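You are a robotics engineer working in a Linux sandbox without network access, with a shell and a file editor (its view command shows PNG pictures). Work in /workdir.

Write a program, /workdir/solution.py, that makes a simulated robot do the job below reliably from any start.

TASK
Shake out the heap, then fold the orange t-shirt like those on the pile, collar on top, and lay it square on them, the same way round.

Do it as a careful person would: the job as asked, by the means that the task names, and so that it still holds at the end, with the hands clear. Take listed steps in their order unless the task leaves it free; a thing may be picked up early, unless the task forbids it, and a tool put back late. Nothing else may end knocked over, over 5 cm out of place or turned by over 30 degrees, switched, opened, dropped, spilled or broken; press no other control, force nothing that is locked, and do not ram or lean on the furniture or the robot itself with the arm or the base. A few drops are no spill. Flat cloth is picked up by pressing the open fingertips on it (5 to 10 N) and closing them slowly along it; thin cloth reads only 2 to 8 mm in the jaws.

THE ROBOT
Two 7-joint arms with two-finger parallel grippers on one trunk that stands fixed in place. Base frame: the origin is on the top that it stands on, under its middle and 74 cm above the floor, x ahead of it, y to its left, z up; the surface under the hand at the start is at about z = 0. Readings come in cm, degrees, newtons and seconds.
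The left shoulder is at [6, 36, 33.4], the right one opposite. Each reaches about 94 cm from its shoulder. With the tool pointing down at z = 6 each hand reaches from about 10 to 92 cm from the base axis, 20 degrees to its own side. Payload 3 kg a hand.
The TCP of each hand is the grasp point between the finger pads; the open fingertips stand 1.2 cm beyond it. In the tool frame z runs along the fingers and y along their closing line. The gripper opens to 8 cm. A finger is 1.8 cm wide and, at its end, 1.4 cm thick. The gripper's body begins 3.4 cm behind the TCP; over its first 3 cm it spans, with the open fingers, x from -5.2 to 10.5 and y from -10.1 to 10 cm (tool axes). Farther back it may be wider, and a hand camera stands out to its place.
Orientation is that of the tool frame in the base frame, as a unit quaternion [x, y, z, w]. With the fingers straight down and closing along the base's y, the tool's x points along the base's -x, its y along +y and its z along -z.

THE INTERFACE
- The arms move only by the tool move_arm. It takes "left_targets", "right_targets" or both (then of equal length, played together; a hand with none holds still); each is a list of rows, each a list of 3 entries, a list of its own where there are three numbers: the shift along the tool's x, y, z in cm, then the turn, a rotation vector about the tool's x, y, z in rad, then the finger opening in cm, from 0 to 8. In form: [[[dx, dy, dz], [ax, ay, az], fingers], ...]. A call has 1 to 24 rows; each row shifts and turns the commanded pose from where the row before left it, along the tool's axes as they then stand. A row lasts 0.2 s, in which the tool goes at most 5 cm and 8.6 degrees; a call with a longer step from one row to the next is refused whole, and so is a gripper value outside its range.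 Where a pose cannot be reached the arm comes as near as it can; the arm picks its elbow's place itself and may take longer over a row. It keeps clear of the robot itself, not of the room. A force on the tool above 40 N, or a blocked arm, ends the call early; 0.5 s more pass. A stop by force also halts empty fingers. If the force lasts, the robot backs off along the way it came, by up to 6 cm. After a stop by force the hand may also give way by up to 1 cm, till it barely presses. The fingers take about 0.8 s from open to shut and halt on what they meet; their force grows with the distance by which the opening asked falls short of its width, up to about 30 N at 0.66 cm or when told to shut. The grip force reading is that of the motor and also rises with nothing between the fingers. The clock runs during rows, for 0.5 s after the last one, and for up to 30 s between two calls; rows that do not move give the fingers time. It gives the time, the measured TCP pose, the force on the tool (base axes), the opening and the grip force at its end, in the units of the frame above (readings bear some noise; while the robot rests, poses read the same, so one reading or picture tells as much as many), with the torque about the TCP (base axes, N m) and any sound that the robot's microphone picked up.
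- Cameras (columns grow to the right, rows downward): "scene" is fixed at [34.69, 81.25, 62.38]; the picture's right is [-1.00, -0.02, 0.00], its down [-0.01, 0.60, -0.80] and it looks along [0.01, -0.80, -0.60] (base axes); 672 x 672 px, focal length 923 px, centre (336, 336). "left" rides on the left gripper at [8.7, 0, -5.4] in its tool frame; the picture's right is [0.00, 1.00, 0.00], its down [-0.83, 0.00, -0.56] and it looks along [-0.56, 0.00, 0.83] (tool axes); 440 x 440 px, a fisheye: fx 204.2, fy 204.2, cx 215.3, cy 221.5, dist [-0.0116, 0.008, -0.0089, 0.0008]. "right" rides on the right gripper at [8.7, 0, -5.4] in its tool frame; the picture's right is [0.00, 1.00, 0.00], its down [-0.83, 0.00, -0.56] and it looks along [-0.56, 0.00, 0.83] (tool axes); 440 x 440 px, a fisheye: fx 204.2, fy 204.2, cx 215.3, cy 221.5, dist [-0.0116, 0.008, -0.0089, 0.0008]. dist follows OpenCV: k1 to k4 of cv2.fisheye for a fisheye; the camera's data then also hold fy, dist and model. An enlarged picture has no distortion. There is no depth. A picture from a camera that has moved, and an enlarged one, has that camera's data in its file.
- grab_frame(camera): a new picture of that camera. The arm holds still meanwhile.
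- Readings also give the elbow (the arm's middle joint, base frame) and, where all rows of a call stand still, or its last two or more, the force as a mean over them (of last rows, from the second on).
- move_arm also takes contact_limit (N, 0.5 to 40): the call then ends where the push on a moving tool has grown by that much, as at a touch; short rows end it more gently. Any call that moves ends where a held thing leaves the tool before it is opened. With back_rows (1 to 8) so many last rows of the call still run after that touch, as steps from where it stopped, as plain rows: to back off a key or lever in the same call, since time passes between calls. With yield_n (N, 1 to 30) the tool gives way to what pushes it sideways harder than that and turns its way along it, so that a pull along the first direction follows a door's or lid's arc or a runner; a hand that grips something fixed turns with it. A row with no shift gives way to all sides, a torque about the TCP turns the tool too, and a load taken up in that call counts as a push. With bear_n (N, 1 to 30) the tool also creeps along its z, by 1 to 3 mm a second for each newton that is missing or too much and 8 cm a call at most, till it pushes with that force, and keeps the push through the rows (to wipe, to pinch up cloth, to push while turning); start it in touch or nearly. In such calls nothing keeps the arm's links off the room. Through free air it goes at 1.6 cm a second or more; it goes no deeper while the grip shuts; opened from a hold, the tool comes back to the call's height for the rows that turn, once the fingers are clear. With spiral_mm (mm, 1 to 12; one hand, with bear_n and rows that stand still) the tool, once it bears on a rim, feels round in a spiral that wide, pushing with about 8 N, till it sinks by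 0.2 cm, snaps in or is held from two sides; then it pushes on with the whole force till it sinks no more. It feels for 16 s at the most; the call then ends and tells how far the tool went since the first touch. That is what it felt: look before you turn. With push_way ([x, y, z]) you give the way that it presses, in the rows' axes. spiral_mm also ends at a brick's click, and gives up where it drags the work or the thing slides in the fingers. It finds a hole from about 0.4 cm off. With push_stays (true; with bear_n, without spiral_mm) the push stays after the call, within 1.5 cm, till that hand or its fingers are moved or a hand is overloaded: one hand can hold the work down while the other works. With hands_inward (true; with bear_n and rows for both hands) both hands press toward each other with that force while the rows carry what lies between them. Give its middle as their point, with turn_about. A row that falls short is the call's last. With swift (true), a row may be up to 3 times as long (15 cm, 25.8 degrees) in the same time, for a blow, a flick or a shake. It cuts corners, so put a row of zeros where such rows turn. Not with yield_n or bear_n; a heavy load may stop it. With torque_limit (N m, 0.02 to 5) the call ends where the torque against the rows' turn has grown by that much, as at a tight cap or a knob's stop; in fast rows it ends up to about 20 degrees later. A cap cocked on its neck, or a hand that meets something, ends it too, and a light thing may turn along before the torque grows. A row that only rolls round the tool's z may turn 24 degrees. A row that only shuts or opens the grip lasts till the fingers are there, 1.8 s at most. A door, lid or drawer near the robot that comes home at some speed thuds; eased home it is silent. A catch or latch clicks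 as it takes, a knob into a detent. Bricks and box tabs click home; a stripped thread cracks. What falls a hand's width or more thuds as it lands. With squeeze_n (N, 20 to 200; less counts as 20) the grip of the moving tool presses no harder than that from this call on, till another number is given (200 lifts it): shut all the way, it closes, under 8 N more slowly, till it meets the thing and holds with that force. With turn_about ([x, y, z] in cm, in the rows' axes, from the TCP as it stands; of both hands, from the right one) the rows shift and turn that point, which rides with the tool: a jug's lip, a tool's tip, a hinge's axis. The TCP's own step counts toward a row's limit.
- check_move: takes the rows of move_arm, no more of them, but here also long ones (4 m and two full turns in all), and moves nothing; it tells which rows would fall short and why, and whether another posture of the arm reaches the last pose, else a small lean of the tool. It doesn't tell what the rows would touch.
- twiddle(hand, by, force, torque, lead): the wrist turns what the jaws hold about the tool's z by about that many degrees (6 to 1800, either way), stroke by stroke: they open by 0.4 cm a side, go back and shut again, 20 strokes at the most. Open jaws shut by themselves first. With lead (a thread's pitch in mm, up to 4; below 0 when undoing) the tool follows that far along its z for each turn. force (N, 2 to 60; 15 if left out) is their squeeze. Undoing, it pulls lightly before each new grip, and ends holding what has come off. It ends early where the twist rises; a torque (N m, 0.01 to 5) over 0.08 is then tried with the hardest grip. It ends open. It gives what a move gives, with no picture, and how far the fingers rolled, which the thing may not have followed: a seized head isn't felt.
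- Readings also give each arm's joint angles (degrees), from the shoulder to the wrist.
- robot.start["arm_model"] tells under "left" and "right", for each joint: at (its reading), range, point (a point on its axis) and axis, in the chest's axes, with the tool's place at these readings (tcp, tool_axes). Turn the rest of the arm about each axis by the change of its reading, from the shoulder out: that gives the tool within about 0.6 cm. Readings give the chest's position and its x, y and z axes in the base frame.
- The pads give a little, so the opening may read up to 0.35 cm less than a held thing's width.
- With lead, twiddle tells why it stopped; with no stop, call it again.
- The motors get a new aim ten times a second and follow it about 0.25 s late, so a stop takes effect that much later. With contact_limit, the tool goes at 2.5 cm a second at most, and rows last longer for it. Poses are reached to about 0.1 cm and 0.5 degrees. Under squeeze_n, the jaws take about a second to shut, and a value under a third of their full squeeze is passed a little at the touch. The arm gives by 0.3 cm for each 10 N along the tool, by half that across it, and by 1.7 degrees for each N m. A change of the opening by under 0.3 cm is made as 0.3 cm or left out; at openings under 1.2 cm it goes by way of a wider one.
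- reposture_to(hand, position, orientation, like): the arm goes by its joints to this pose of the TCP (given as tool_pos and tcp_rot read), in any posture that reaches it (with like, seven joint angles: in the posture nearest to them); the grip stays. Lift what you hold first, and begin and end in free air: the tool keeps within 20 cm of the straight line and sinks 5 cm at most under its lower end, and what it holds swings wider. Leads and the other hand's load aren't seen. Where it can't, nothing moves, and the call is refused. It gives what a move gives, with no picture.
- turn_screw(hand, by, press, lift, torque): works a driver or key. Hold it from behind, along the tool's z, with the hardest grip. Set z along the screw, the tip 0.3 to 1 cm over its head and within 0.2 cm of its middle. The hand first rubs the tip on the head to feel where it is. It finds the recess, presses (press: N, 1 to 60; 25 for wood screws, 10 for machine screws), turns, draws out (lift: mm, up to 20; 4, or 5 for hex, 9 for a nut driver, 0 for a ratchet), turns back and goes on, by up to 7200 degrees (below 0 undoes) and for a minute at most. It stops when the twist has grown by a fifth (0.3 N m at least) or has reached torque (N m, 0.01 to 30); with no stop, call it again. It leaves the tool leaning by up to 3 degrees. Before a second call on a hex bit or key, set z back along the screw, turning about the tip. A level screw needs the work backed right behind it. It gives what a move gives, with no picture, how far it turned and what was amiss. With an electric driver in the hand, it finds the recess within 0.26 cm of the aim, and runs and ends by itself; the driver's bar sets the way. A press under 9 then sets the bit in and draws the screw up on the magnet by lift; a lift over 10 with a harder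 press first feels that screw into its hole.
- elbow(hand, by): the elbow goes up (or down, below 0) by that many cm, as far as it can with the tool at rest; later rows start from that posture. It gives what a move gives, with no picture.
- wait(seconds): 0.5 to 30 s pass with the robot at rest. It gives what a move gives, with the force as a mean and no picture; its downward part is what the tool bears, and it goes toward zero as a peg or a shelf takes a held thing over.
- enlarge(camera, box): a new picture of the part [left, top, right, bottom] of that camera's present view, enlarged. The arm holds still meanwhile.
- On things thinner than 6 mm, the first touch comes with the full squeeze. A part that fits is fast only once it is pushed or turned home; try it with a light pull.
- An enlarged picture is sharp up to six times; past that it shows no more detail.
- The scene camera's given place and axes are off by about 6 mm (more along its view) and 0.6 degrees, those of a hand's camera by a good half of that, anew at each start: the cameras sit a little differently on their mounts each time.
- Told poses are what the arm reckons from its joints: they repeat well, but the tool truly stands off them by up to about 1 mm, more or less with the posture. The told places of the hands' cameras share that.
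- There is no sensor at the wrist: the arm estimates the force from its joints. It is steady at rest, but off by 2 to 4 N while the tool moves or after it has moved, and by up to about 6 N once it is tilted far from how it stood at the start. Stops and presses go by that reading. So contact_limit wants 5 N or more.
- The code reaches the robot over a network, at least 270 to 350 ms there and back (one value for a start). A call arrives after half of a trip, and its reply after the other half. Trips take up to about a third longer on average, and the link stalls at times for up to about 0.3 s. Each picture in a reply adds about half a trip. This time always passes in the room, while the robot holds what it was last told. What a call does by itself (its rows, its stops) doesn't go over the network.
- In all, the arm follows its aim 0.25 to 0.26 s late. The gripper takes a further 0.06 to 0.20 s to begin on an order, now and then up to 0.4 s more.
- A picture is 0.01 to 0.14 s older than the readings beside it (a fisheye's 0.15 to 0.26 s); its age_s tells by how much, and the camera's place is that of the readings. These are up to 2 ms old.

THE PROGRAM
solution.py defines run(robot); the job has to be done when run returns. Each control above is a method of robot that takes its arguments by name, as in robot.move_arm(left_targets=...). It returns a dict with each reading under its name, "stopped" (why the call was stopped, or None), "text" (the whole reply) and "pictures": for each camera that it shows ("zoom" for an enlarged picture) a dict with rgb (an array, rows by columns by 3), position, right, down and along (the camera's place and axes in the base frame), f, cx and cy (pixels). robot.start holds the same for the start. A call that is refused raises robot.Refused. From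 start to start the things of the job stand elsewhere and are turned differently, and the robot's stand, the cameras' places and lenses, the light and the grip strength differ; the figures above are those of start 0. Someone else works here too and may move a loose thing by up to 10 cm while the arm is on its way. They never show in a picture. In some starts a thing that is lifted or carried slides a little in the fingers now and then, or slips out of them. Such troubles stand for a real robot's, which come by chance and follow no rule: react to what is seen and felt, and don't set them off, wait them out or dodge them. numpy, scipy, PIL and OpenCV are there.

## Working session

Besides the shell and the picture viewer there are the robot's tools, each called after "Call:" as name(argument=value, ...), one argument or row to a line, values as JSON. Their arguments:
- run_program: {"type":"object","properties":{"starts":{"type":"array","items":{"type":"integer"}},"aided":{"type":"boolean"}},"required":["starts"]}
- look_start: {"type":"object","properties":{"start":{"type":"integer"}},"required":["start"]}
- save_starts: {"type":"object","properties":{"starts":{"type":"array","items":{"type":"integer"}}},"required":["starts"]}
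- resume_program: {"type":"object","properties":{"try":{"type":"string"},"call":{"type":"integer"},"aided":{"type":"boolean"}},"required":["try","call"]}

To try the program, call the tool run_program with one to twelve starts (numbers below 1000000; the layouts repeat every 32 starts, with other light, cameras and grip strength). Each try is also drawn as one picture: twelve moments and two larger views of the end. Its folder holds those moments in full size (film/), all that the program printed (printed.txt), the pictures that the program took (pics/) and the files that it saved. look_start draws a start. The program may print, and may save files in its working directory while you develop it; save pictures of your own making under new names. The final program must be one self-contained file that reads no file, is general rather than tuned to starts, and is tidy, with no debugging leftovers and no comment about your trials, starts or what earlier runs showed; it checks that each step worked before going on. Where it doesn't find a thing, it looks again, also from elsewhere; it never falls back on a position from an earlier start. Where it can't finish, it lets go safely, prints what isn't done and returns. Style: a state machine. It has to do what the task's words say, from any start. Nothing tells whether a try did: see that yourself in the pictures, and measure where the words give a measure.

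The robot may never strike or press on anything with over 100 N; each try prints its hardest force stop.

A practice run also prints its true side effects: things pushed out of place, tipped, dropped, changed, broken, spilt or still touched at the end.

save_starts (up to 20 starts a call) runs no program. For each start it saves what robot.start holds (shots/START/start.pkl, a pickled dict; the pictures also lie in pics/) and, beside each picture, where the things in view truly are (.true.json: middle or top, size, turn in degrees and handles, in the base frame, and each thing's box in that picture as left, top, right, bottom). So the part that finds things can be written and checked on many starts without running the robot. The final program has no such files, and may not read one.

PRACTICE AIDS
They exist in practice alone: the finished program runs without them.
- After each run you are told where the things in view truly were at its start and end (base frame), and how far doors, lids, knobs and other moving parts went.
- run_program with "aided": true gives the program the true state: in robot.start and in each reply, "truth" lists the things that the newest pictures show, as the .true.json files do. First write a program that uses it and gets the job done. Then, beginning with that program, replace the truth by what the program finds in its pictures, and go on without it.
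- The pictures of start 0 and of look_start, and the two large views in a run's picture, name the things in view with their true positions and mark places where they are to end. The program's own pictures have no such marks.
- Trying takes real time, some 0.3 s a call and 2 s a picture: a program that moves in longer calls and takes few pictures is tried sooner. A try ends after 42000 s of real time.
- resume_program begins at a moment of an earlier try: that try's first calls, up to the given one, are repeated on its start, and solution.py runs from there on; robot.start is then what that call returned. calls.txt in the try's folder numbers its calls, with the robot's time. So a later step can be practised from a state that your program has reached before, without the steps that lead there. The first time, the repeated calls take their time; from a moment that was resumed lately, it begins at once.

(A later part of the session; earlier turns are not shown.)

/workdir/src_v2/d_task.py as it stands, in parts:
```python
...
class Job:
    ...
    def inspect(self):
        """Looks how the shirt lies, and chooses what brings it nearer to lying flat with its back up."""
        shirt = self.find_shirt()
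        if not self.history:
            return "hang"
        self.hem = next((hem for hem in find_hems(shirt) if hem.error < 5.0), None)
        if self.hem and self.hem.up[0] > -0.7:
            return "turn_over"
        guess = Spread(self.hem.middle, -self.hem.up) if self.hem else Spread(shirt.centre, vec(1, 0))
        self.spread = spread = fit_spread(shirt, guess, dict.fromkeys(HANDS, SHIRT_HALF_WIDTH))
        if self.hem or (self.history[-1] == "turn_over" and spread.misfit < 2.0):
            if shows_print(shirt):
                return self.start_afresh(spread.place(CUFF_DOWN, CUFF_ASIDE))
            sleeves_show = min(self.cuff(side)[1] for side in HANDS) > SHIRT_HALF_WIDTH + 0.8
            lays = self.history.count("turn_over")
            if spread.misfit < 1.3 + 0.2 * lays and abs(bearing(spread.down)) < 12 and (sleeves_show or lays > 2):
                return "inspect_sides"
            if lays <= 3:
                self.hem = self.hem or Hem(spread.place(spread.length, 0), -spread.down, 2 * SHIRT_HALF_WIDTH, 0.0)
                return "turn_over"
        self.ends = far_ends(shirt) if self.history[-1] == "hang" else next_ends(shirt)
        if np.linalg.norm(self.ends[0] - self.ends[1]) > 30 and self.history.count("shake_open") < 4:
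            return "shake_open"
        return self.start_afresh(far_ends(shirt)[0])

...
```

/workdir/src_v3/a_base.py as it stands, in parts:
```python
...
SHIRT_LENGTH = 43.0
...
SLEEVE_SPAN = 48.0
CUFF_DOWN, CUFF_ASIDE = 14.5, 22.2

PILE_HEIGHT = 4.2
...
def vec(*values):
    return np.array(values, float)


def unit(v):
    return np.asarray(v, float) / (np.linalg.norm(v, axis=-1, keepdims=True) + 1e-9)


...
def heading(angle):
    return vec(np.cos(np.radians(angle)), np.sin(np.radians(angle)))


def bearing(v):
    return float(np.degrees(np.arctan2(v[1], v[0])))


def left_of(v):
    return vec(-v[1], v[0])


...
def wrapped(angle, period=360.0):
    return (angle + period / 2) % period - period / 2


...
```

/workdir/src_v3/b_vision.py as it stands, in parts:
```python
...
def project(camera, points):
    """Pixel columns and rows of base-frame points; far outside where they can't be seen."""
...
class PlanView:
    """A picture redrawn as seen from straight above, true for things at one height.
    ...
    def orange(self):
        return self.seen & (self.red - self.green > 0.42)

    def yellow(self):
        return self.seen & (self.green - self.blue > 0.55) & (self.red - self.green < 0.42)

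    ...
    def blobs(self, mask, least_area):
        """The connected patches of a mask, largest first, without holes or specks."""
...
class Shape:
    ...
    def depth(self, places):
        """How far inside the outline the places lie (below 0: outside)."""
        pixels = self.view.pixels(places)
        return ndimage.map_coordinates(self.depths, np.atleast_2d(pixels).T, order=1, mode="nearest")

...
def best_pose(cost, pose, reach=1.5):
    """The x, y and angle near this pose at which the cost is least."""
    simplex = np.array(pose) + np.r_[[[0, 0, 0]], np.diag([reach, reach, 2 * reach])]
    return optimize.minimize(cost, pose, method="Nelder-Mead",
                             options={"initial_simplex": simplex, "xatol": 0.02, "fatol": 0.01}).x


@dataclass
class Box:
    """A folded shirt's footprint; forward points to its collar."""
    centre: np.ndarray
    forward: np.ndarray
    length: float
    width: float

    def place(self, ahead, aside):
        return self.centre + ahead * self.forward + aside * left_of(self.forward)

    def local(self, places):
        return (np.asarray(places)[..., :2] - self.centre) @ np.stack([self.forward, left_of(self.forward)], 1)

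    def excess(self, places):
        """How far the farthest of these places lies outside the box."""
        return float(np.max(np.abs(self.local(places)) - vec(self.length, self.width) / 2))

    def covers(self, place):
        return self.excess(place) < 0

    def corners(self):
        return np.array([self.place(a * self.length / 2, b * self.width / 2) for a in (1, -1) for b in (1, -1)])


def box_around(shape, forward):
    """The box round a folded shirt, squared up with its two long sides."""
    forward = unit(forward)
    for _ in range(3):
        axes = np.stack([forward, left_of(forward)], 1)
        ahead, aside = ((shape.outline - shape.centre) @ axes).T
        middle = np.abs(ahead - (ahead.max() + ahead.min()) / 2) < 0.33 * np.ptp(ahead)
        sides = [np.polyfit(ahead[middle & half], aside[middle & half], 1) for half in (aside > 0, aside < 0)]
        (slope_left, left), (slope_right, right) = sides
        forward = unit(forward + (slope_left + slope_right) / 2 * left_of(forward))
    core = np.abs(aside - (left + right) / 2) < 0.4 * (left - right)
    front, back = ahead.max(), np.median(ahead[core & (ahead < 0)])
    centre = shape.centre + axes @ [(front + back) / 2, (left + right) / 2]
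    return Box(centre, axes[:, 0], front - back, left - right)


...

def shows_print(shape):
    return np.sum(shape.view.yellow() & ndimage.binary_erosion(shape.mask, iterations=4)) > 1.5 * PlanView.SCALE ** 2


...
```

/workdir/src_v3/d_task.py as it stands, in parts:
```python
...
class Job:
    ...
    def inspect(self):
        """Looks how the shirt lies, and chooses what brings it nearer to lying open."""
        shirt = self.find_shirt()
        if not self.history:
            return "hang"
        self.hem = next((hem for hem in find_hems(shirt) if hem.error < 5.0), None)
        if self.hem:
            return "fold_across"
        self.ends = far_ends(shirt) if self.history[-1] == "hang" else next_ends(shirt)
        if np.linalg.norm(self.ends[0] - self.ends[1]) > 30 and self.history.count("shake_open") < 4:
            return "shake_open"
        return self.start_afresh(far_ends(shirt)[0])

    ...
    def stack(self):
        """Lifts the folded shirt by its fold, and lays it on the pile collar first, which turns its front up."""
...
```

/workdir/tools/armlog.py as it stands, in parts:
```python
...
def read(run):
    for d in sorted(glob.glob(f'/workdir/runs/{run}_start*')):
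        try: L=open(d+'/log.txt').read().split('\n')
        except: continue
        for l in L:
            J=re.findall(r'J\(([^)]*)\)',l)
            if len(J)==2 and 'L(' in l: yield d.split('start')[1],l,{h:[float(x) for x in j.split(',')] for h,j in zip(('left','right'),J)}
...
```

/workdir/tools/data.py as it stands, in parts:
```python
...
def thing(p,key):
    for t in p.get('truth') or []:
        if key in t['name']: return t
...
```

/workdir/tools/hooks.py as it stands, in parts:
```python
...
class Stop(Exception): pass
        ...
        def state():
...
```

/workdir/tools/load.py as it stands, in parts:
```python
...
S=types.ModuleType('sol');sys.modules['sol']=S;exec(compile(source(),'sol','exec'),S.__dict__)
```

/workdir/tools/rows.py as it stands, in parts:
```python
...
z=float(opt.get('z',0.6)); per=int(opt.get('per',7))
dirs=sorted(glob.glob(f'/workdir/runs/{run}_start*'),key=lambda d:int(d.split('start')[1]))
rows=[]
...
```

View /workdir/viz/a.png

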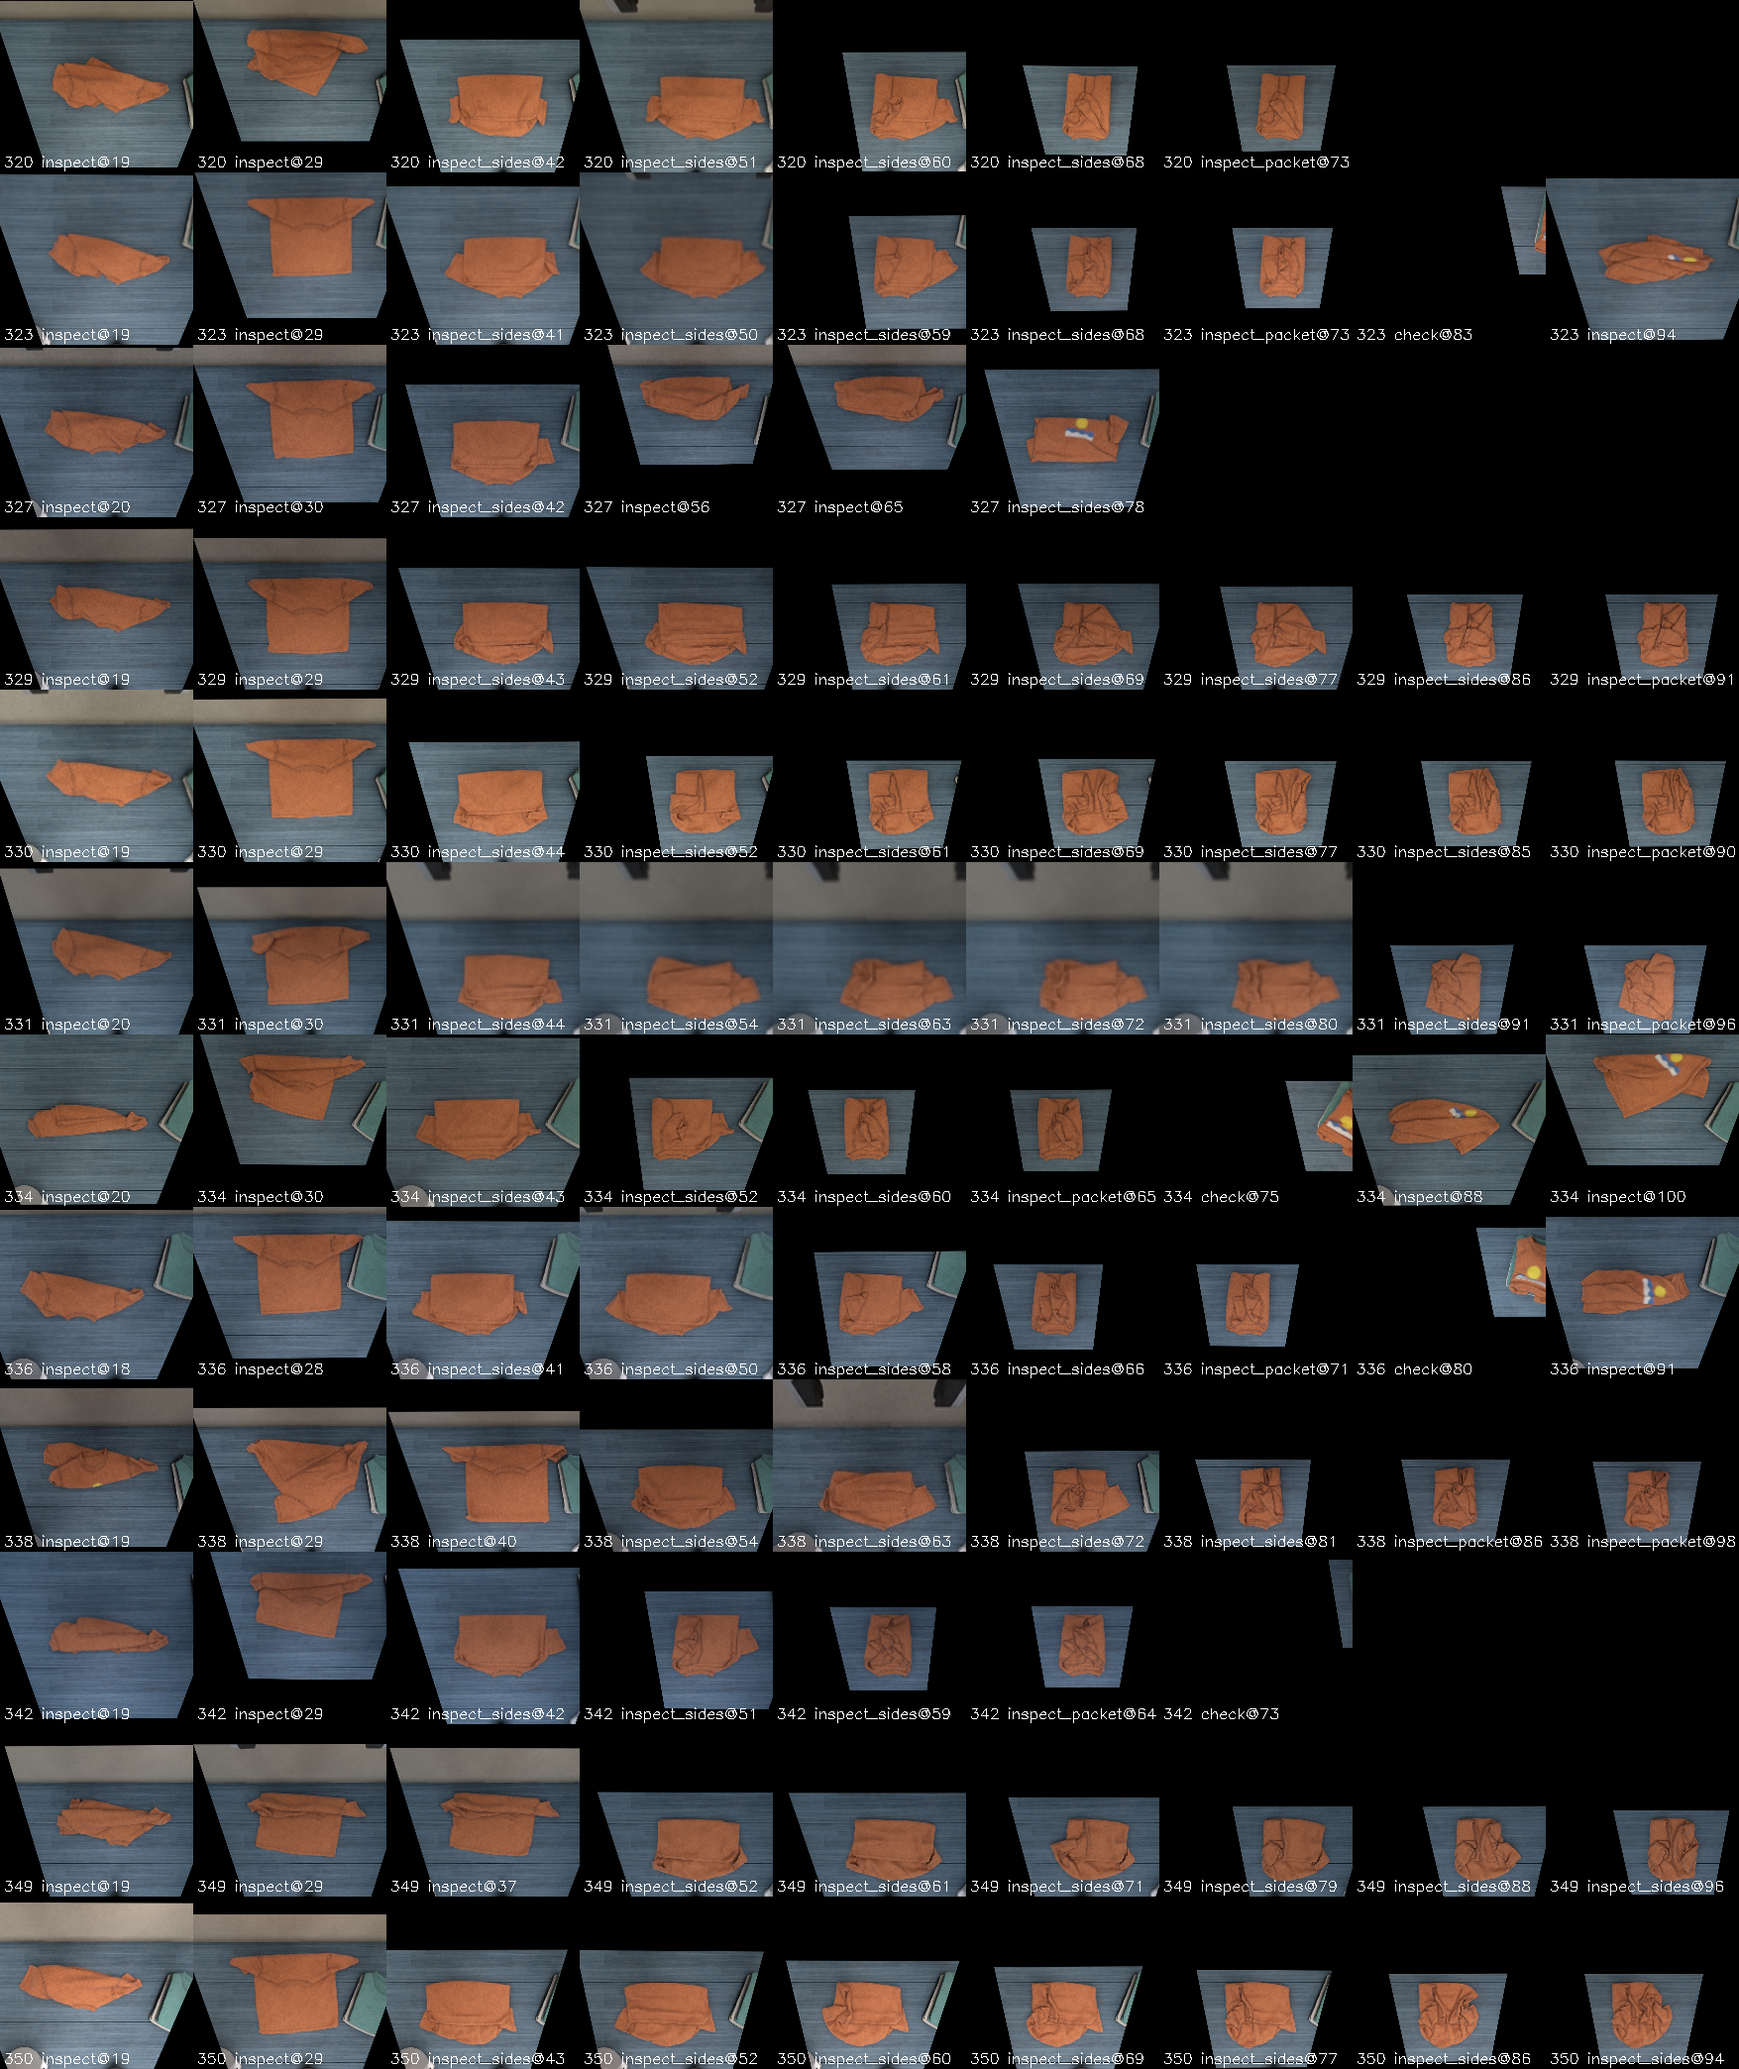

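```bash
cd /workdir; for s in 342 334 323; do echo == $s; grep " stack " runs/023_start$s/log.txt | cut -c1-230; done; echo; grep -h "fold_hem\| stack " runs/021_start54/log.txt | cut -c1-230; tail -25 runs/021_start54/notes.txt | cut -c1-250
```

```text
== 342
65 stack move_arm t=177.6 n=17 L(46.5,6.1,13.0) g5.98 F(0.3,1.1,0.6) J(17,15,15,132,26,41) R(46.0,-7.2,13.0) g6.01 F(-1.7,0.2,-0.8) J(35,13,-5,134,40,43)  
66 stack move_arm t=179.5 n=5 L(46.6,6.1,3.8) g5.98 F(0.1,-0.6,2.1) J(17,29,15,130,26,30) R(46.0,-7.3,4.0) g6.01 F(1.0,-0.8,-0.1) J(30,27,-0,132,64,38)  
67 stack move_arm t=182.9 n=13 L(43.4,5.7,2.2) g0.64 F(0.8,0.1,2.0) J(17,29,18,134,29,25) R(42.7,-5.9,2.4) g0.7 F(1.5,-1.6,1.0) J(31,28,3,134,70,34)  
68 stack move_arm t=188.8 n=22 L(64.3,-31.6,31.3) g0.53 F(0.1,-1.2,1.2) J(39,51,14,65,-14,15) R(66.5,-44.7,31.1) g0.68 F(-0.3,1.1,-0.2) J(11,6,-23,121,42,41)  
69 stack move_arm t=192.7 n=15 L(46.6,-34.4,7.5) g0.53 F(2.8,-3.0,2.6) J(46,60,18,75,-11,23) R(48.9,-47.4,7.5) g0.68 F(1.2,3.0,2.3) J(25,29,-36,127,7,57)  
70 stack move_arm t=200.8 n=9 L(46.6,-32.1,17.3) g3.52 F(0.0,1.2,1.7) J(42,46,21,85,-9,28) R(48.5,-49.6,17.2) g3.52 F(1.0,0.1,-2.2) J(27,20,-41,122,-1,76)  
74 stack move_arm t=214.7 n=17 L(42.7,-36.9,13.0) g6.01 F(0.5,1.1,0.5) J(49,56,19,72,-16,34) R(46.0,-49.9,13.1) g6.01 F(0.5,-0.8,-0.4) J(23,10,-48,143,40,50)  
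75 stack move_arm t=217.2 n=4 L(42.8,-36.8,7.4) g6.01 F(-0.4,1.3,0.6) J(54,60,13,72,-20,28) R(45.8,-49.8,7.3) g6.01 F(1.0,-0.5,1.7) J(18,21,-41,140,53,49)  
76 stack move_arm t=221.1 n=13 L(45.5,-36.9,6.2) g0.68 F(-2.6,0.5,4.0) J(52,65,14,64,-19,30) R(48.4,-48.6,6.2) g0.81 F(0.1,-3.3,4.0) J(17,25,-38,136,56,50)  
77 stack move_arm t=224.8 n=14 L(63.5,-31.6,28.5) g0.66 F(0.3,-2.4,0.9) J(40,52,13,65,-22,18) R(65.6,-44.9,28.6) g0.79 F(0.2,0.1,-2.3) J(26,9,-40,121,43,45)  
78 stack move_arm t=228.3 n=13 L(46.6,-34.2,7.4) g0.62 F(1.3,0.5,1.1) J(44,61,21,75,-16,23) R(48.7,-47.4,7.4) g0.79 F(0.8,0.3,0.6) J(23,23,-40,137,47,47)  
79 stack move_arm t=236.4 n=9 L(46.6,-32.1,17.4) g3.52 F(0.0,-0.5,0.6) J(42,48,22,80,-15,35) R(48.5,-49.6,17.4) g3.5 F(2.9,-0.4,-1.9) J(23,8,-47,135,31,60)  
== 334
66 stack move_arm t=173.2 n=17 L(45.6,15.9,13.0) g5.9 F(-0.5,1.4,-0.8) J(6,7,16,145,37,36) R(46.0,2.6,13.0) g6.01 F(0.7,0.8,-0.6) J(32,21,8,124,28,42)  
67 stack move_arm t=175.3 n=5 L(45.5,16.0,3.9) g5.9 F(-1.1,1.7,-0.9) J(0,24,20,140,42,31) R(46.0,2.6,4.1) g6.01 F(-0.1,1.3,0.1) J(26,34,13,120,45,37)  
68 stack move_arm t=178.8 n=13 L(42.2,14.8,2.4) g0.68 F(-0.8,1.5,1.3) J(0,25,24,143,47,26) R(42.6,3.6,2.2) g0.68 F(1.7,0.1,0.4) J(26,35,16,123,48,32)  
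69 stack move_arm t=184.4 n=23 L(57.6,-31.9,31.4) g0.62 F(-2.2,-3.7,0.4) J(36,45,22,72,-8,30) R(51.2,-43.4,31.1) g0.62 F(2.7,4.1,0.0) J(4,-17,-19,141,21,52)  
70 stack move_arm t=188.2 n=14 L(37.9,-20.4,7.6) g0.62 F(-3.0,-4.6,1.8) J(28,41,31,113,1,20) R(31.3,-31.9,7.5) g0.62 F(5.7,5.3,1.1) J(12,0,-12,166,38,42)  
71 stack move_arm t=190.9 n=9 L(37.9,-18.0,17.1) g3.54 F(-0.6,1.0,-0.4) J(19,28,39,118,6,30) R(30.9,-33.8,17.3) g3.5 F(0.8,-0.4,-1.2) J(6,-18,-15,164,18,64)  
== 323
74 stack move_arm t=181.8 n=17 L(45.9,3.5,13.0) g5.98 F(-1.5,-1.9,0.3) J(18,17,16,131,26,41) R(45.0,-10.0,13.0) g5.98 F(3.0,-0.1,0.7) J(37,9,-7,141,43,36)  
75 stack move_arm t=184.4 n=5 L(46.0,3.3,3.7) g5.98 F(-1.0,-1.8,0.5) J(19,30,17,129,26,29) R(45.0,-10.1,4.0) g5.98 F(0.7,-0.3,1.1) J(32,25,-4,135,65,40)  
76 stack move_arm t=187.8 n=13 L(42.8,3.0,2.3) g0.76 F(2.6,-2.3,4.4) J(19,30,19,133,29,24) R(42.0,-8.5,2.5) g0.76 F(1.3,1.0,3.2) J(32,26,-1,137,71,36)  
77 stack move_arm t=192.9 n=20 L(61.5,-32.2,30.3) g0.68 F(-1.1,-1.2,-0.7) J(36,50,21,66,-6,22) R(59.0,-45.0,30.7) g0.68 F(1.2,3.7,-1.4) J(15,0,-31,123,24,60)  
78 stack move_arm t=196.6 n=14 L(47.0,-29.0,7.7) g0.72 F(1.4,-6.1,2.9) J(41,53,20,85,-7,27) R(44.2,-42.2,7.5) g0.72 F(3.0,4.3,1.3) J(16,11,-27,151,50,33)  
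79 stack move_arm t=200.4 n=9 L(46.8,-26.9,17.2) g3.49 F(-0.7,-1.5,-0.7) J(37,41,22,92,-3,34) R(44.1,-44.1,17.2) g3.53 F(2.5,0.9,1.1) J(14,-8,-32,153,22,42)  

102 fold_hem move_arm t=302.3 n=13 L(55.2,4.5,25.5) g5.8 Fz-0.1 J(-17,13,49,121,-1,45) R(48.9,-16.9,25.4) g5.8 Fz0.4 J(26,-9,-4,142,13,44)  
103 fold_hem move_arm t=305.7 n=12 L(61.7,7.6,13.0) g3.5 Fz0.2 J(-12,34,39,114,-19,36) R(61.6,-6.2,13.0) g3.5 Fz0.1 J(23,28,4,112,12,36)  
104 fold_hem move_arm t=307.2 n=3 L(61.8,7.7,2.8) g3.5 Fz-0.6 J(-6,46,31,110,-27,28) R(61.7,-6.1,2.8) g3.5 Fz-0.3 J(22,41,6,110,12,25)  
105 fold_hem move_arm t=310.5 n=12 L(60.8,6.4,2.1) g0.64 Fz6.6 J(-4,47,30,111,-28,26) R(62.8,-4.8,1.8) g0.64 Fz8.4 J(22,44,6,106,12,26)  
106 fold_hem move_arm t=314.4 n=15 L(36.6,6.7,3.9) g0.39 Fz1.9 J(-15,32,47,144,-9,27) R(36.6,-5.0,3.9) g0.36 Fz0.7 J(12,25,25,140,40,33)  
107 fold_hem move_arm t=317.5 n=9 L(36.7,8.7,14.2) g2.46 Fz-1.3 J(-45,14,79,148,9,41) R(36.6,-7.1,14.2) g2.49 Fz-0.7 J(8,5,26,145,39,48)  
116 stack move_arm t=342.5 n=19 L(43.3,8.1,13.0) g6.16 Fz0.1 J(34,9,0,141,25,35) R(44.9,-5.1,13.0) g5.88 Fz-0.1 J(15,14,21,134,8,38)  
117 stack move_arm t=344.6 n=3 L(43.3,8.1,3.0) g6.16 Fz-0.7 J(22,25,13,138,11,23) R(45.0,-5.2,3.0) g5.88 Fz-0.4 J(18,29,18,132,3,25)  
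118 stack move_arm t=347.9 n=12 L(40.7,7.7,1.9) g0.81 Fz10.6 J(23,26,14,141,12,19) R(42.4,-5.3,1.9) g0.67 Fz8.6 J(19,29,18,136,3,21)  
119 stack move_arm t=353.2 n=22 L(63.6,-31.3,27.4) g0.76 Fz-1.0 J(40,53,14,64,-12,22) R(65.9,-44.6,27.3) g0.62 Fz1.2 J(-4,6,-5,128,32,27)  
120 stack move_arm t=357.2 n=12 L(48.0,-33.9,8.0) g0.78 Fz0.6 J(52,59,10,73,-12,27) R(49.3,-47.2,7.4) g0.62 Fz2.6 J(-8,15,-6,144,-11,24)  [('left hand out of reach, approached as far as the arm can', 'row 12 (row 12: the arm would
121 stack move_arm t=360.2 n=9 L(47.1,-31.9,17.4) g3.47 Fz1.8 J(50,45,11,83,-9,30) R(49.2,-49.4,17.3) g3.53 Fz-1.2 J(-9,1,-6,143,-9,40)  
   open 0.64 top 4.3
== recover call 86 t 248.3 real 3180
   open 0.64 top 4.3
== inspect_sides call 86 t 248.3 real 3180
   spread Spread(top=([24.8,  1. ]), down=([1., 0.]), length=39.21, misfit=0.76)
   cuffs [array([14.6,  8.2]), array([10.4, 22.9])] over [{}, {'sleeve': array([10.4, 22.9]), 'hem': array([36.2, 15.2])}]
   open 0.64 top 4.3
== fold_side call 90 t 254.6 real 3202
   open 0.64 top 4.3
== inspect_sides call 97 t 289.1 real 3598
   spread Spread(top=([25. ,  0.9]), down=([ 1., -0.]), length=39.47, misfit=0.58)
   cuffs [array([13.9,  7.9]), array([14.2,  8.3])] over [{}, {}]
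   open 0.44 top 4.2
== fold_hem call 101 t 297.2 real 3627
   open 0.44 top 4.2
== inspect_packet call 107 t 317.5 real 3925
   packet Box(centre=([35.4,  0.4]), forward=([-1. , -0.1]), length=(20.06), width=(17.15))
   excess 1.0 off [-13.3  42.5] turn -182.0 pile 21.0 17.1
   open 0.23 top 6.6
== stack call 115 t 335.6 real 3972
   open 0.23 top 6.6
== check call 121 t 360.2 real 4444
   packet Box(centre=([ 55.7, -39.4]), forward=([1. , 0.2]), length=(20.34), width=(16.91))
   excess 0.4 off [0.4 0. ] turn 2.7 pile 21.0 17.1
   open 0.23 top 9.0
```

```bash
cd /workdir; python3 tools/rows.py 021 54 s=6 per=4 flow=1 grid=1 box=10,70,-20,45 skip=5 z=0.8; cp viz/a.png viz/b.png; python3 tools/final.py 019 020 021_start54 s=11 per=4 all=1
```

```text
(1080, 1560, 3)
(352, 990, 3)
```

View /workdir/viz/b.png

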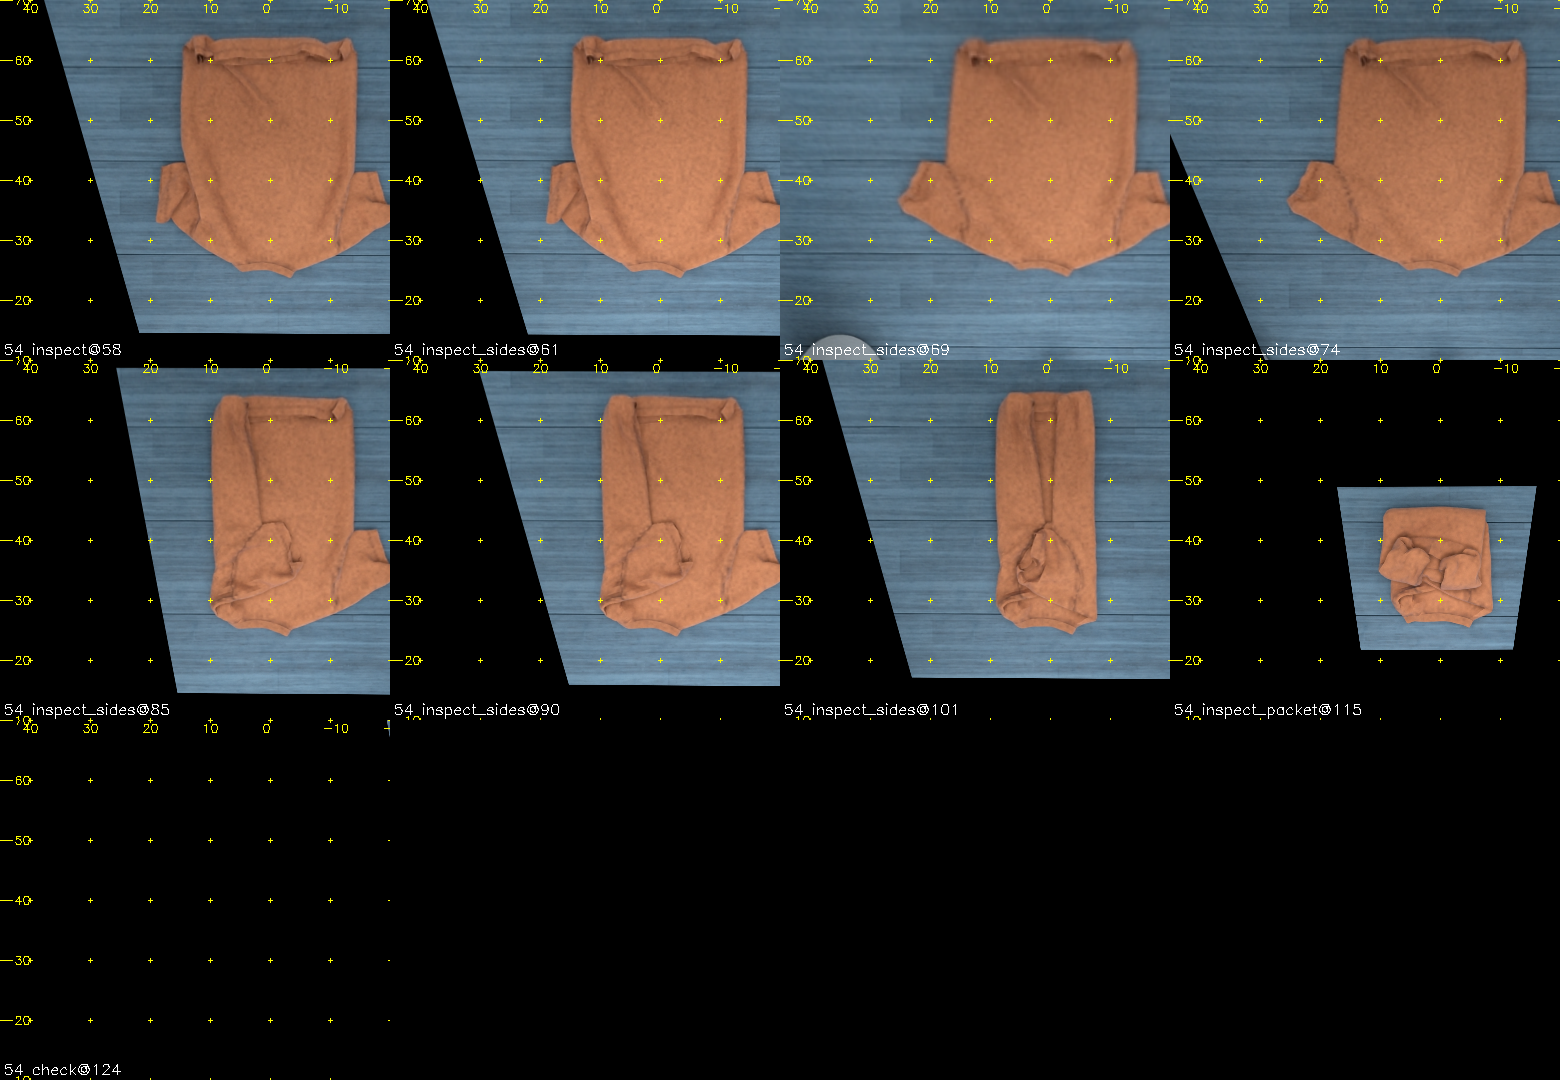

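View /workdir/viz/a.png

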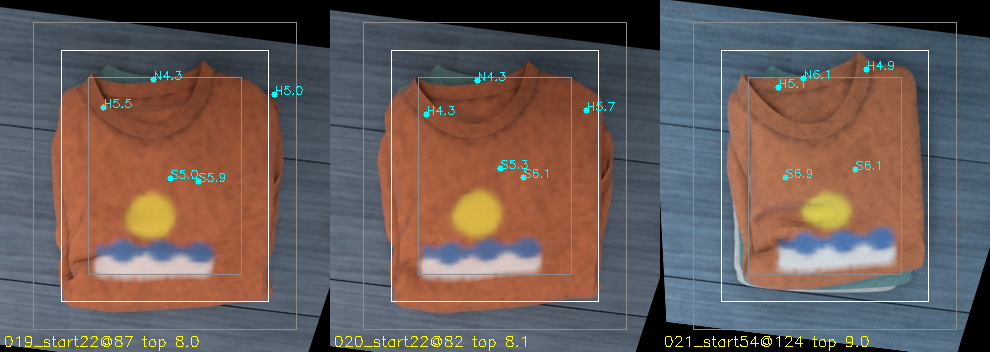

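```bash
cd /workdir; cat tools/x_var.py; cat tools/t_inspect.py; cat tools/load.py; cat tools/data.py; cat tools/replan.py
```

```text
_k = [320, 323, 327, 329, 330, 331, 334, 336, 338, 342, 349, 350].index(START)
PINCH_RISE = 0.0 if _k % 4 == 3 else 0.5
if _k % 3 == 1: CUFF_DOWN, CUFF_ASIDE = 16.3, 21.0
if _k in (2, 4, 9): SHORT_SLEEVE = 99
if _k % 2: WIPE = 0.0
say('variant', PINCH_RISE, CUFF_DOWN, SHORT_SLEEVE, WIPE)
# replays the look decisions on stored zoom pictures of a run
from load import S; import sys,glob,pickle,re,numpy as np
np.set_printoptions(precision=1,suppress=True,linewidth=200)
for d in sorted(glob.glob(f'/workdir/runs/{sys.argv[1]}_start*'),key=lambda d:int(d.split('start')[1])):
    st=pickle.load(open(sorted(glob.glob(d+'/state*.pkl'),key=lambda f:int(re.search(r'state(\d+)',f).group(1)))[2],'rb'))
    room=st['room']
    for p in pickle.load(open(d+'/pics.pkl','rb'))[4:]:
        if not p['zoom'] or p['tag']!='inspect': continue
        v=S.PlanView(p,.6,(2,room['wall']-.5,-50,room['left']),st['table_colours'][p['cam']]); sh=v.blobs(v.orange()|v.yellow(),60)[0]
        hem=next((h for h in S.find_hems(sh) if h.error<5),None)
        g=S.Spread(hem.middle,-hem.up) if hem else S.Spread(sh.centre,S.vec(1,0))
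        sp=S.fit_spread(sh,g,dict.fromkeys(S.HANDS,15.6))
        print(d[-7:],p['call'],'area %.0f'%sh.area,'hem',hem and (hem.up,round(hem.error,1)),'spread',sp.top,'%.1f L%.1f mis %.2f'%(S.bearing(sp.down),sp.length,sp.misfit),'next',S.next_ends(sh).ravel(),'far',S.far_ends(sh).ravel())
import glob,types,sys
sys.path.insert(0,'/workdir/tools')
def source(): return ''.join(open(f).read() for f in sorted(glob.glob('/workdir/src/[a-z]_*.py')))
S=types.ModuleType('sol');sys.modules['sol']=S;exec(compile(source(),'sol','exec'),S.__dict__)
import pickle,glob,re
def survey():
    out={}
    for f in glob.glob('/workdir/runs/008_*/pics.pkl')+glob.glob('/workdir/runs/01[12]_*/pics.pkl'):
        out[int(re.search(r'start(\d+)',f).group(1))]=pickle.load(open(f,'rb'))
    return dict(sorted(out.items()))
def start(s): return pickle.load(open(f'/workdir/shots/{s}/start.pkl','rb'))
def thing(p,key):
    for t in p.get('truth') or []:
        if key in t['name']: return t
def pile(s):
    for p in survey()[s]:
        t=thing(p,'teal')
        if t: return t
# replan.py RUNDIR CALL : run one state offline from a saved state with a kinematic stand-in robot; print the poses
import sys,pickle,numpy as np
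sys.path.insert(0,'/workdir/tools')
from load import S
from scipy.spatial.transform import Rotation as Rot
np.set_printoptions(precision=1,suppress=True,linewidth=200)
def thaw(v):
    if isinstance(v, dict): return {k: thaw(x) for k, x in v.items()}
    if isinstance(v, list): return [thaw(x) for x in v]
    if isinstance(v, tuple) and len(v) == 3 and isinstance(v[0], str) and v[0] == 'obj':
        o = object.__new__(getattr(S,v[1])); o.__dict__.update(thaw(v[2])); return o
    return v
class Bot:
    class Refused(Exception): pass
    def __init__(m,start,r): m.start=start;m.r=dict(r);m.show=True
    def move_arm(m,left_targets=None,right_targets=None,**k):
        r=dict(m.r);out=[]
        for h,rows in(('left',left_targets),('right',right_targets)):
            if not rows: continue
            p=np.array(r[h+'_tool_pos']);R=Rot.from_quat(r[h+'_tcp_rot'])
            for d,a,g in rows: p=p+R.apply(d);R=R*Rot.from_rotvec(a);r[h+'_finger_gap']=max(g,.3)
            r[h+'_tool_pos']=p.tolist();r[h+'_tcp_rot']=R.as_quat().tolist();r[h+'_elbow']=[0,0,99];M=R.as_matrix()
            out.append(f"{h[0]} {p} cam {S.bearing(M[:2,0]):.0f} lean {S.unit(-M[:2,2])*np.degrees(np.arccos(min(-M[2,2],1)))} g {g:.1f} n {len(rows)}")
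        if m.show: print('  ',' | '.join(out),k or '')
        r['stopped']=None;m.r=r;return r
    def elbow(m,**k): return m.r
    def reposture_to(m,**k): return m.r
def job_at(run,call):
    d=pickle.load(open(f'/workdir/runs/{run}/state{call}.pkl','rb'));r=d.pop('readings');job=S.Job(Bot(d.pop('start'),r));st=d.pop('state')
    job.arms.readings=r;job.arms.aims=thaw(d.pop('aims'));job.room.__dict__.update(thaw(d.pop('room')));job.__dict__.update(thaw(d));return job,st
if __name__=='__main__':
    job,st=job_at(sys.argv[1],sys.argv[2]);print(st);print(getattr(job,sys.argv[3] if len(sys.argv)>3 else st)())
```

```bash
cd /workdir; python3 - <<'E'
import re
p='src/a_base.py'; s=open(p).read()
s=s.replace("CUFF_DOWN, CUFF_ASIDE = 14.5, 22.2\n","CUFF_DOWN, CUFF_ASIDE = 13.5, 22.2\nARMPIT_DOWN = 21.0\n")
open(p,'w').write(s)
p='src/b_vision.py'; s=open(p).read()
a=s.index("@dataclass\nclass Spread:"); b=s.index("def shows_print")
s=s[:a]+'''@dataclass
class Spread:
    """The shirt lying straight: the middle between its collar's points, and the way to its hem."""
    top: np.ndarray
    down: np.ndarray
    length: float = SHIRT_LENGTH
    misfit: float = 0.0

    def place(self, down, aside):
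        return self.top + np.multiply.outer(down, self.down) + np.multiply.outer(aside, left_of(self.down))

    def local(self, places):
        return ((np.asarray(places) - self.top) @ np.stack([self.down, left_of(self.down)], 1)).T


def fit_spread(shape, guess, offset=0.0):
    """Fits the neckline, and aims the middle line from there between the sides at the far end.

    offset tells how far the middle between the sides lies to the left of the shirt's own middle.
    """
    neck = np.arange(-7, 7.1, 0.25)
    neckline = np.interp(np.abs(neck), [0, 3, 5, 6, 13.5], [0.8, 0.55, 0.0, 0.7, 4.3])

    def misses(values):
        return np.abs(shape.depth(Spread(values[:2], heading(values[2])).place(neckline, neck)))

    def cost(values):
        return np.log1p((misses(values) / 0.4) ** 2).sum() + (wrapped(values[2] - bearing(guess.down)) / 4) ** 2

    first = guess.local(shape.outline)[0].min()
    values = min((best_pose(cost, [*guess.place(first, aside), bearing(guess.down)]) for aside in (-4, 0, 4)), key=cost)
    spread = Spread(values[:2], guess.down, misfit=float(np.sqrt(np.mean(misses(values) ** 2))))
    down, aside = spread.local(shape.points)
    lower = np.abs(down - down.max() + 6.5) < 3
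    spread.down = unit(spread.place(down[lower].mean(), aside[lower].mean() - offset) - spread.top)
    down, aside = spread.local(shape.outline)
    spread.length = float(np.median(down[down > down.max() - 3]))
    return spread


'''+s[b:]
open(p,'w').write(s)
E
cat > tools/t_neck.py <<'E'
# t_neck.py RUN.. : neckline fit on the first picture after each lay; crops to viz/a.png
from load import S; import sys,glob,pickle,re,numpy as np,cv2
from data import thing
np.set_printoptions(precision=1,suppress=True,linewidth=200)
ims=[]
for run in sys.argv[1:]:
  for d in sorted(glob.glob(f'/workdir/runs/{run}_start*'),key=lambda d:int(d.split('start')[1])):
    st=pickle.load(open(sorted(glob.glob(d+'/state*.pkl'),key=lambda f:int(re.search(r'state(\d+)',f).group(1)))[2],'rb'))
    room=st['room']; L=[l.split() for l in open(d+'/notes.txt') if l.startswith('==')]
    calls=[int(b[3]) for a,b in zip(L,L[1:]) if a[1] in('turn_over','fold_across') and b[1]!='recover']
    P=pickle.load(open(d+'/pics.pkl','rb'))
    for c in calls:
        Q=[p for p in P if c<p['call']<c+7 and p['tag'].startswith('inspect')]
        Q=[p for p in Q if p['zoom']][:1] or Q[-1:]
        if not Q: continue
        p=Q[0]
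        v=S.PlanView(p,.6,(2,room['wall']-.5,-50,room['left']),st['table_colours'][p['cam']]); sh=v.blobs(v.orange()|v.yellow(),60)[0]
        sp=S.fit_spread(sh,S.Spread(sh.centre,S.vec(1,0)))
        t=thing(p,'orange'); n=sp.local(np.array(t['neck'][:2])) if t else None
        print(d[-8:],p['call'],'area %.0f'%sh.area,'top',sp.top,'%.1f L%.1f mis %.2f'%(S.bearing(sp.down),sp.length,sp.misfit),'neck',n)
        s=8;U,V=np.meshgrid(np.arange(int(24*s))[::-1]/s-3,26-np.arange(int(52*s))/s,indexing='ij');X=sp.place(U,V)
        u,w=S.project(p,np.dstack([X,0*U+.6]));im=cv2.remap(p['rgb'],u.astype('f4'),w.astype('f4'),1)
        for a in np.arange(-7,7.1,1): cv2.circle(im,(int((26-a)*s),int((21-np.interp(abs(a),[0,3,5,6,13.5],[.8,.55,0,.7,4.3]))*s)),1,(0,255,255),-1)
        cv2.putText(im,f"{d[-8:]}@{p['call']} {sp.misfit:.2f}",(3,14),0,.5,(255,255,255),1);ims.append(im)
while len(ims)%4: ims.append(0*ims[0])
cv2.imwrite('/workdir/viz/a.png',np.vstack([np.hstack(ims[i:i+4]) for i in range(0,len(ims),4)])[...,::-1])
E
cd tools; python3 t_neck.py 021 023
```

```text
_start32 38 area 1290 top [18.7  0.5] -0.5 L40.1 mis 0.19 neck [1.1 0.3]
_start35 39 area 1249 top [23.9 -2.1] 3.4 L38.0 mis 0.09 neck [-0.3 -0.1]
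_start38 38 area 1205 top [22.2 -2.2] 3.4 L39.6 mis 0.30 neck [-0.1 -0.9]
_start39 47 area 1200 top [16.8 -2.3] 7.5 L40.3 mis 0.28 neck [ 0.7 -1.4]
_start46 39 area 1181 top [24.7 10.4] 2.0 L38.0 mis 0.11 neck [0.1 0.3]
_start48 38 area 1293 top [22.  9.] 5.5 L39.8 mis 0.18 neck [ 0.5 -0.1]
_start54 58 area 1172 top [24.3  1.4] -2.2 L39.4 mis 0.42 neck [0.3 0. ]
start320 42 area 751 top [18.9  0.9] 1.7 L24.0 mis 0.21 neck [ 0.4 -0.3]
start323 41 area 767 top [23.4 -2.5] 5.6 L23.5 mis 0.33 neck [0.4 0.5]
start327 42 area 788 top [17.7  1.6] 0.1 L24.7 mis 0.22 neck [ 1.  -0.5]
start327 78 area 594 top [26.2  1.4] -0.9 L17.5 mis 0.25 neck [ 6.5 -3.7]
start329 43 area 744 top [15.3  0.3] -3.7 L23.7 mis 0.47 neck [-0.1 -1.4]
start330 44 area 759 top [15.9 -3.5] 13.5 L26.1 mis 0.19 neck [1.3 2.6]
start331 44 area 773 top [11.3 -3.2] 5.2 L25.1 mis 0.38 neck [0.6 2.6]
start334 43 area 826 top [23.3  8.7] 3.0 L23.5 mis 0.07 neck [0.3 0.1]
start334 124 area 615 top [25.9 13.9] -10.1 L22.9 mis 0.46 neck [ 2.5 -3. ]
start336 41 area 786 top [22.4 10.3] 5.1 L23.9 mis 0.38 neck [ 0.4 -0.3]
start338 54 area 764 top [14.2  2.6] 10.3 L25.4 mis 0.39 neck [1.5 4.8]
start342 42 area 805 top [23.8 -1.4] -0.9 L23.8 mis 0.09 neck [ 0.7 -0.6]
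start349 52 area 712 top [12.   4.8] -18.8 L26.0 mis 0.25 neck [ 3.8 -6.3]
start350 43 area 727 top [15.6 17.6] -13.0 L25.0 mis 0.24 neck [ 0.3 -3.7]
```

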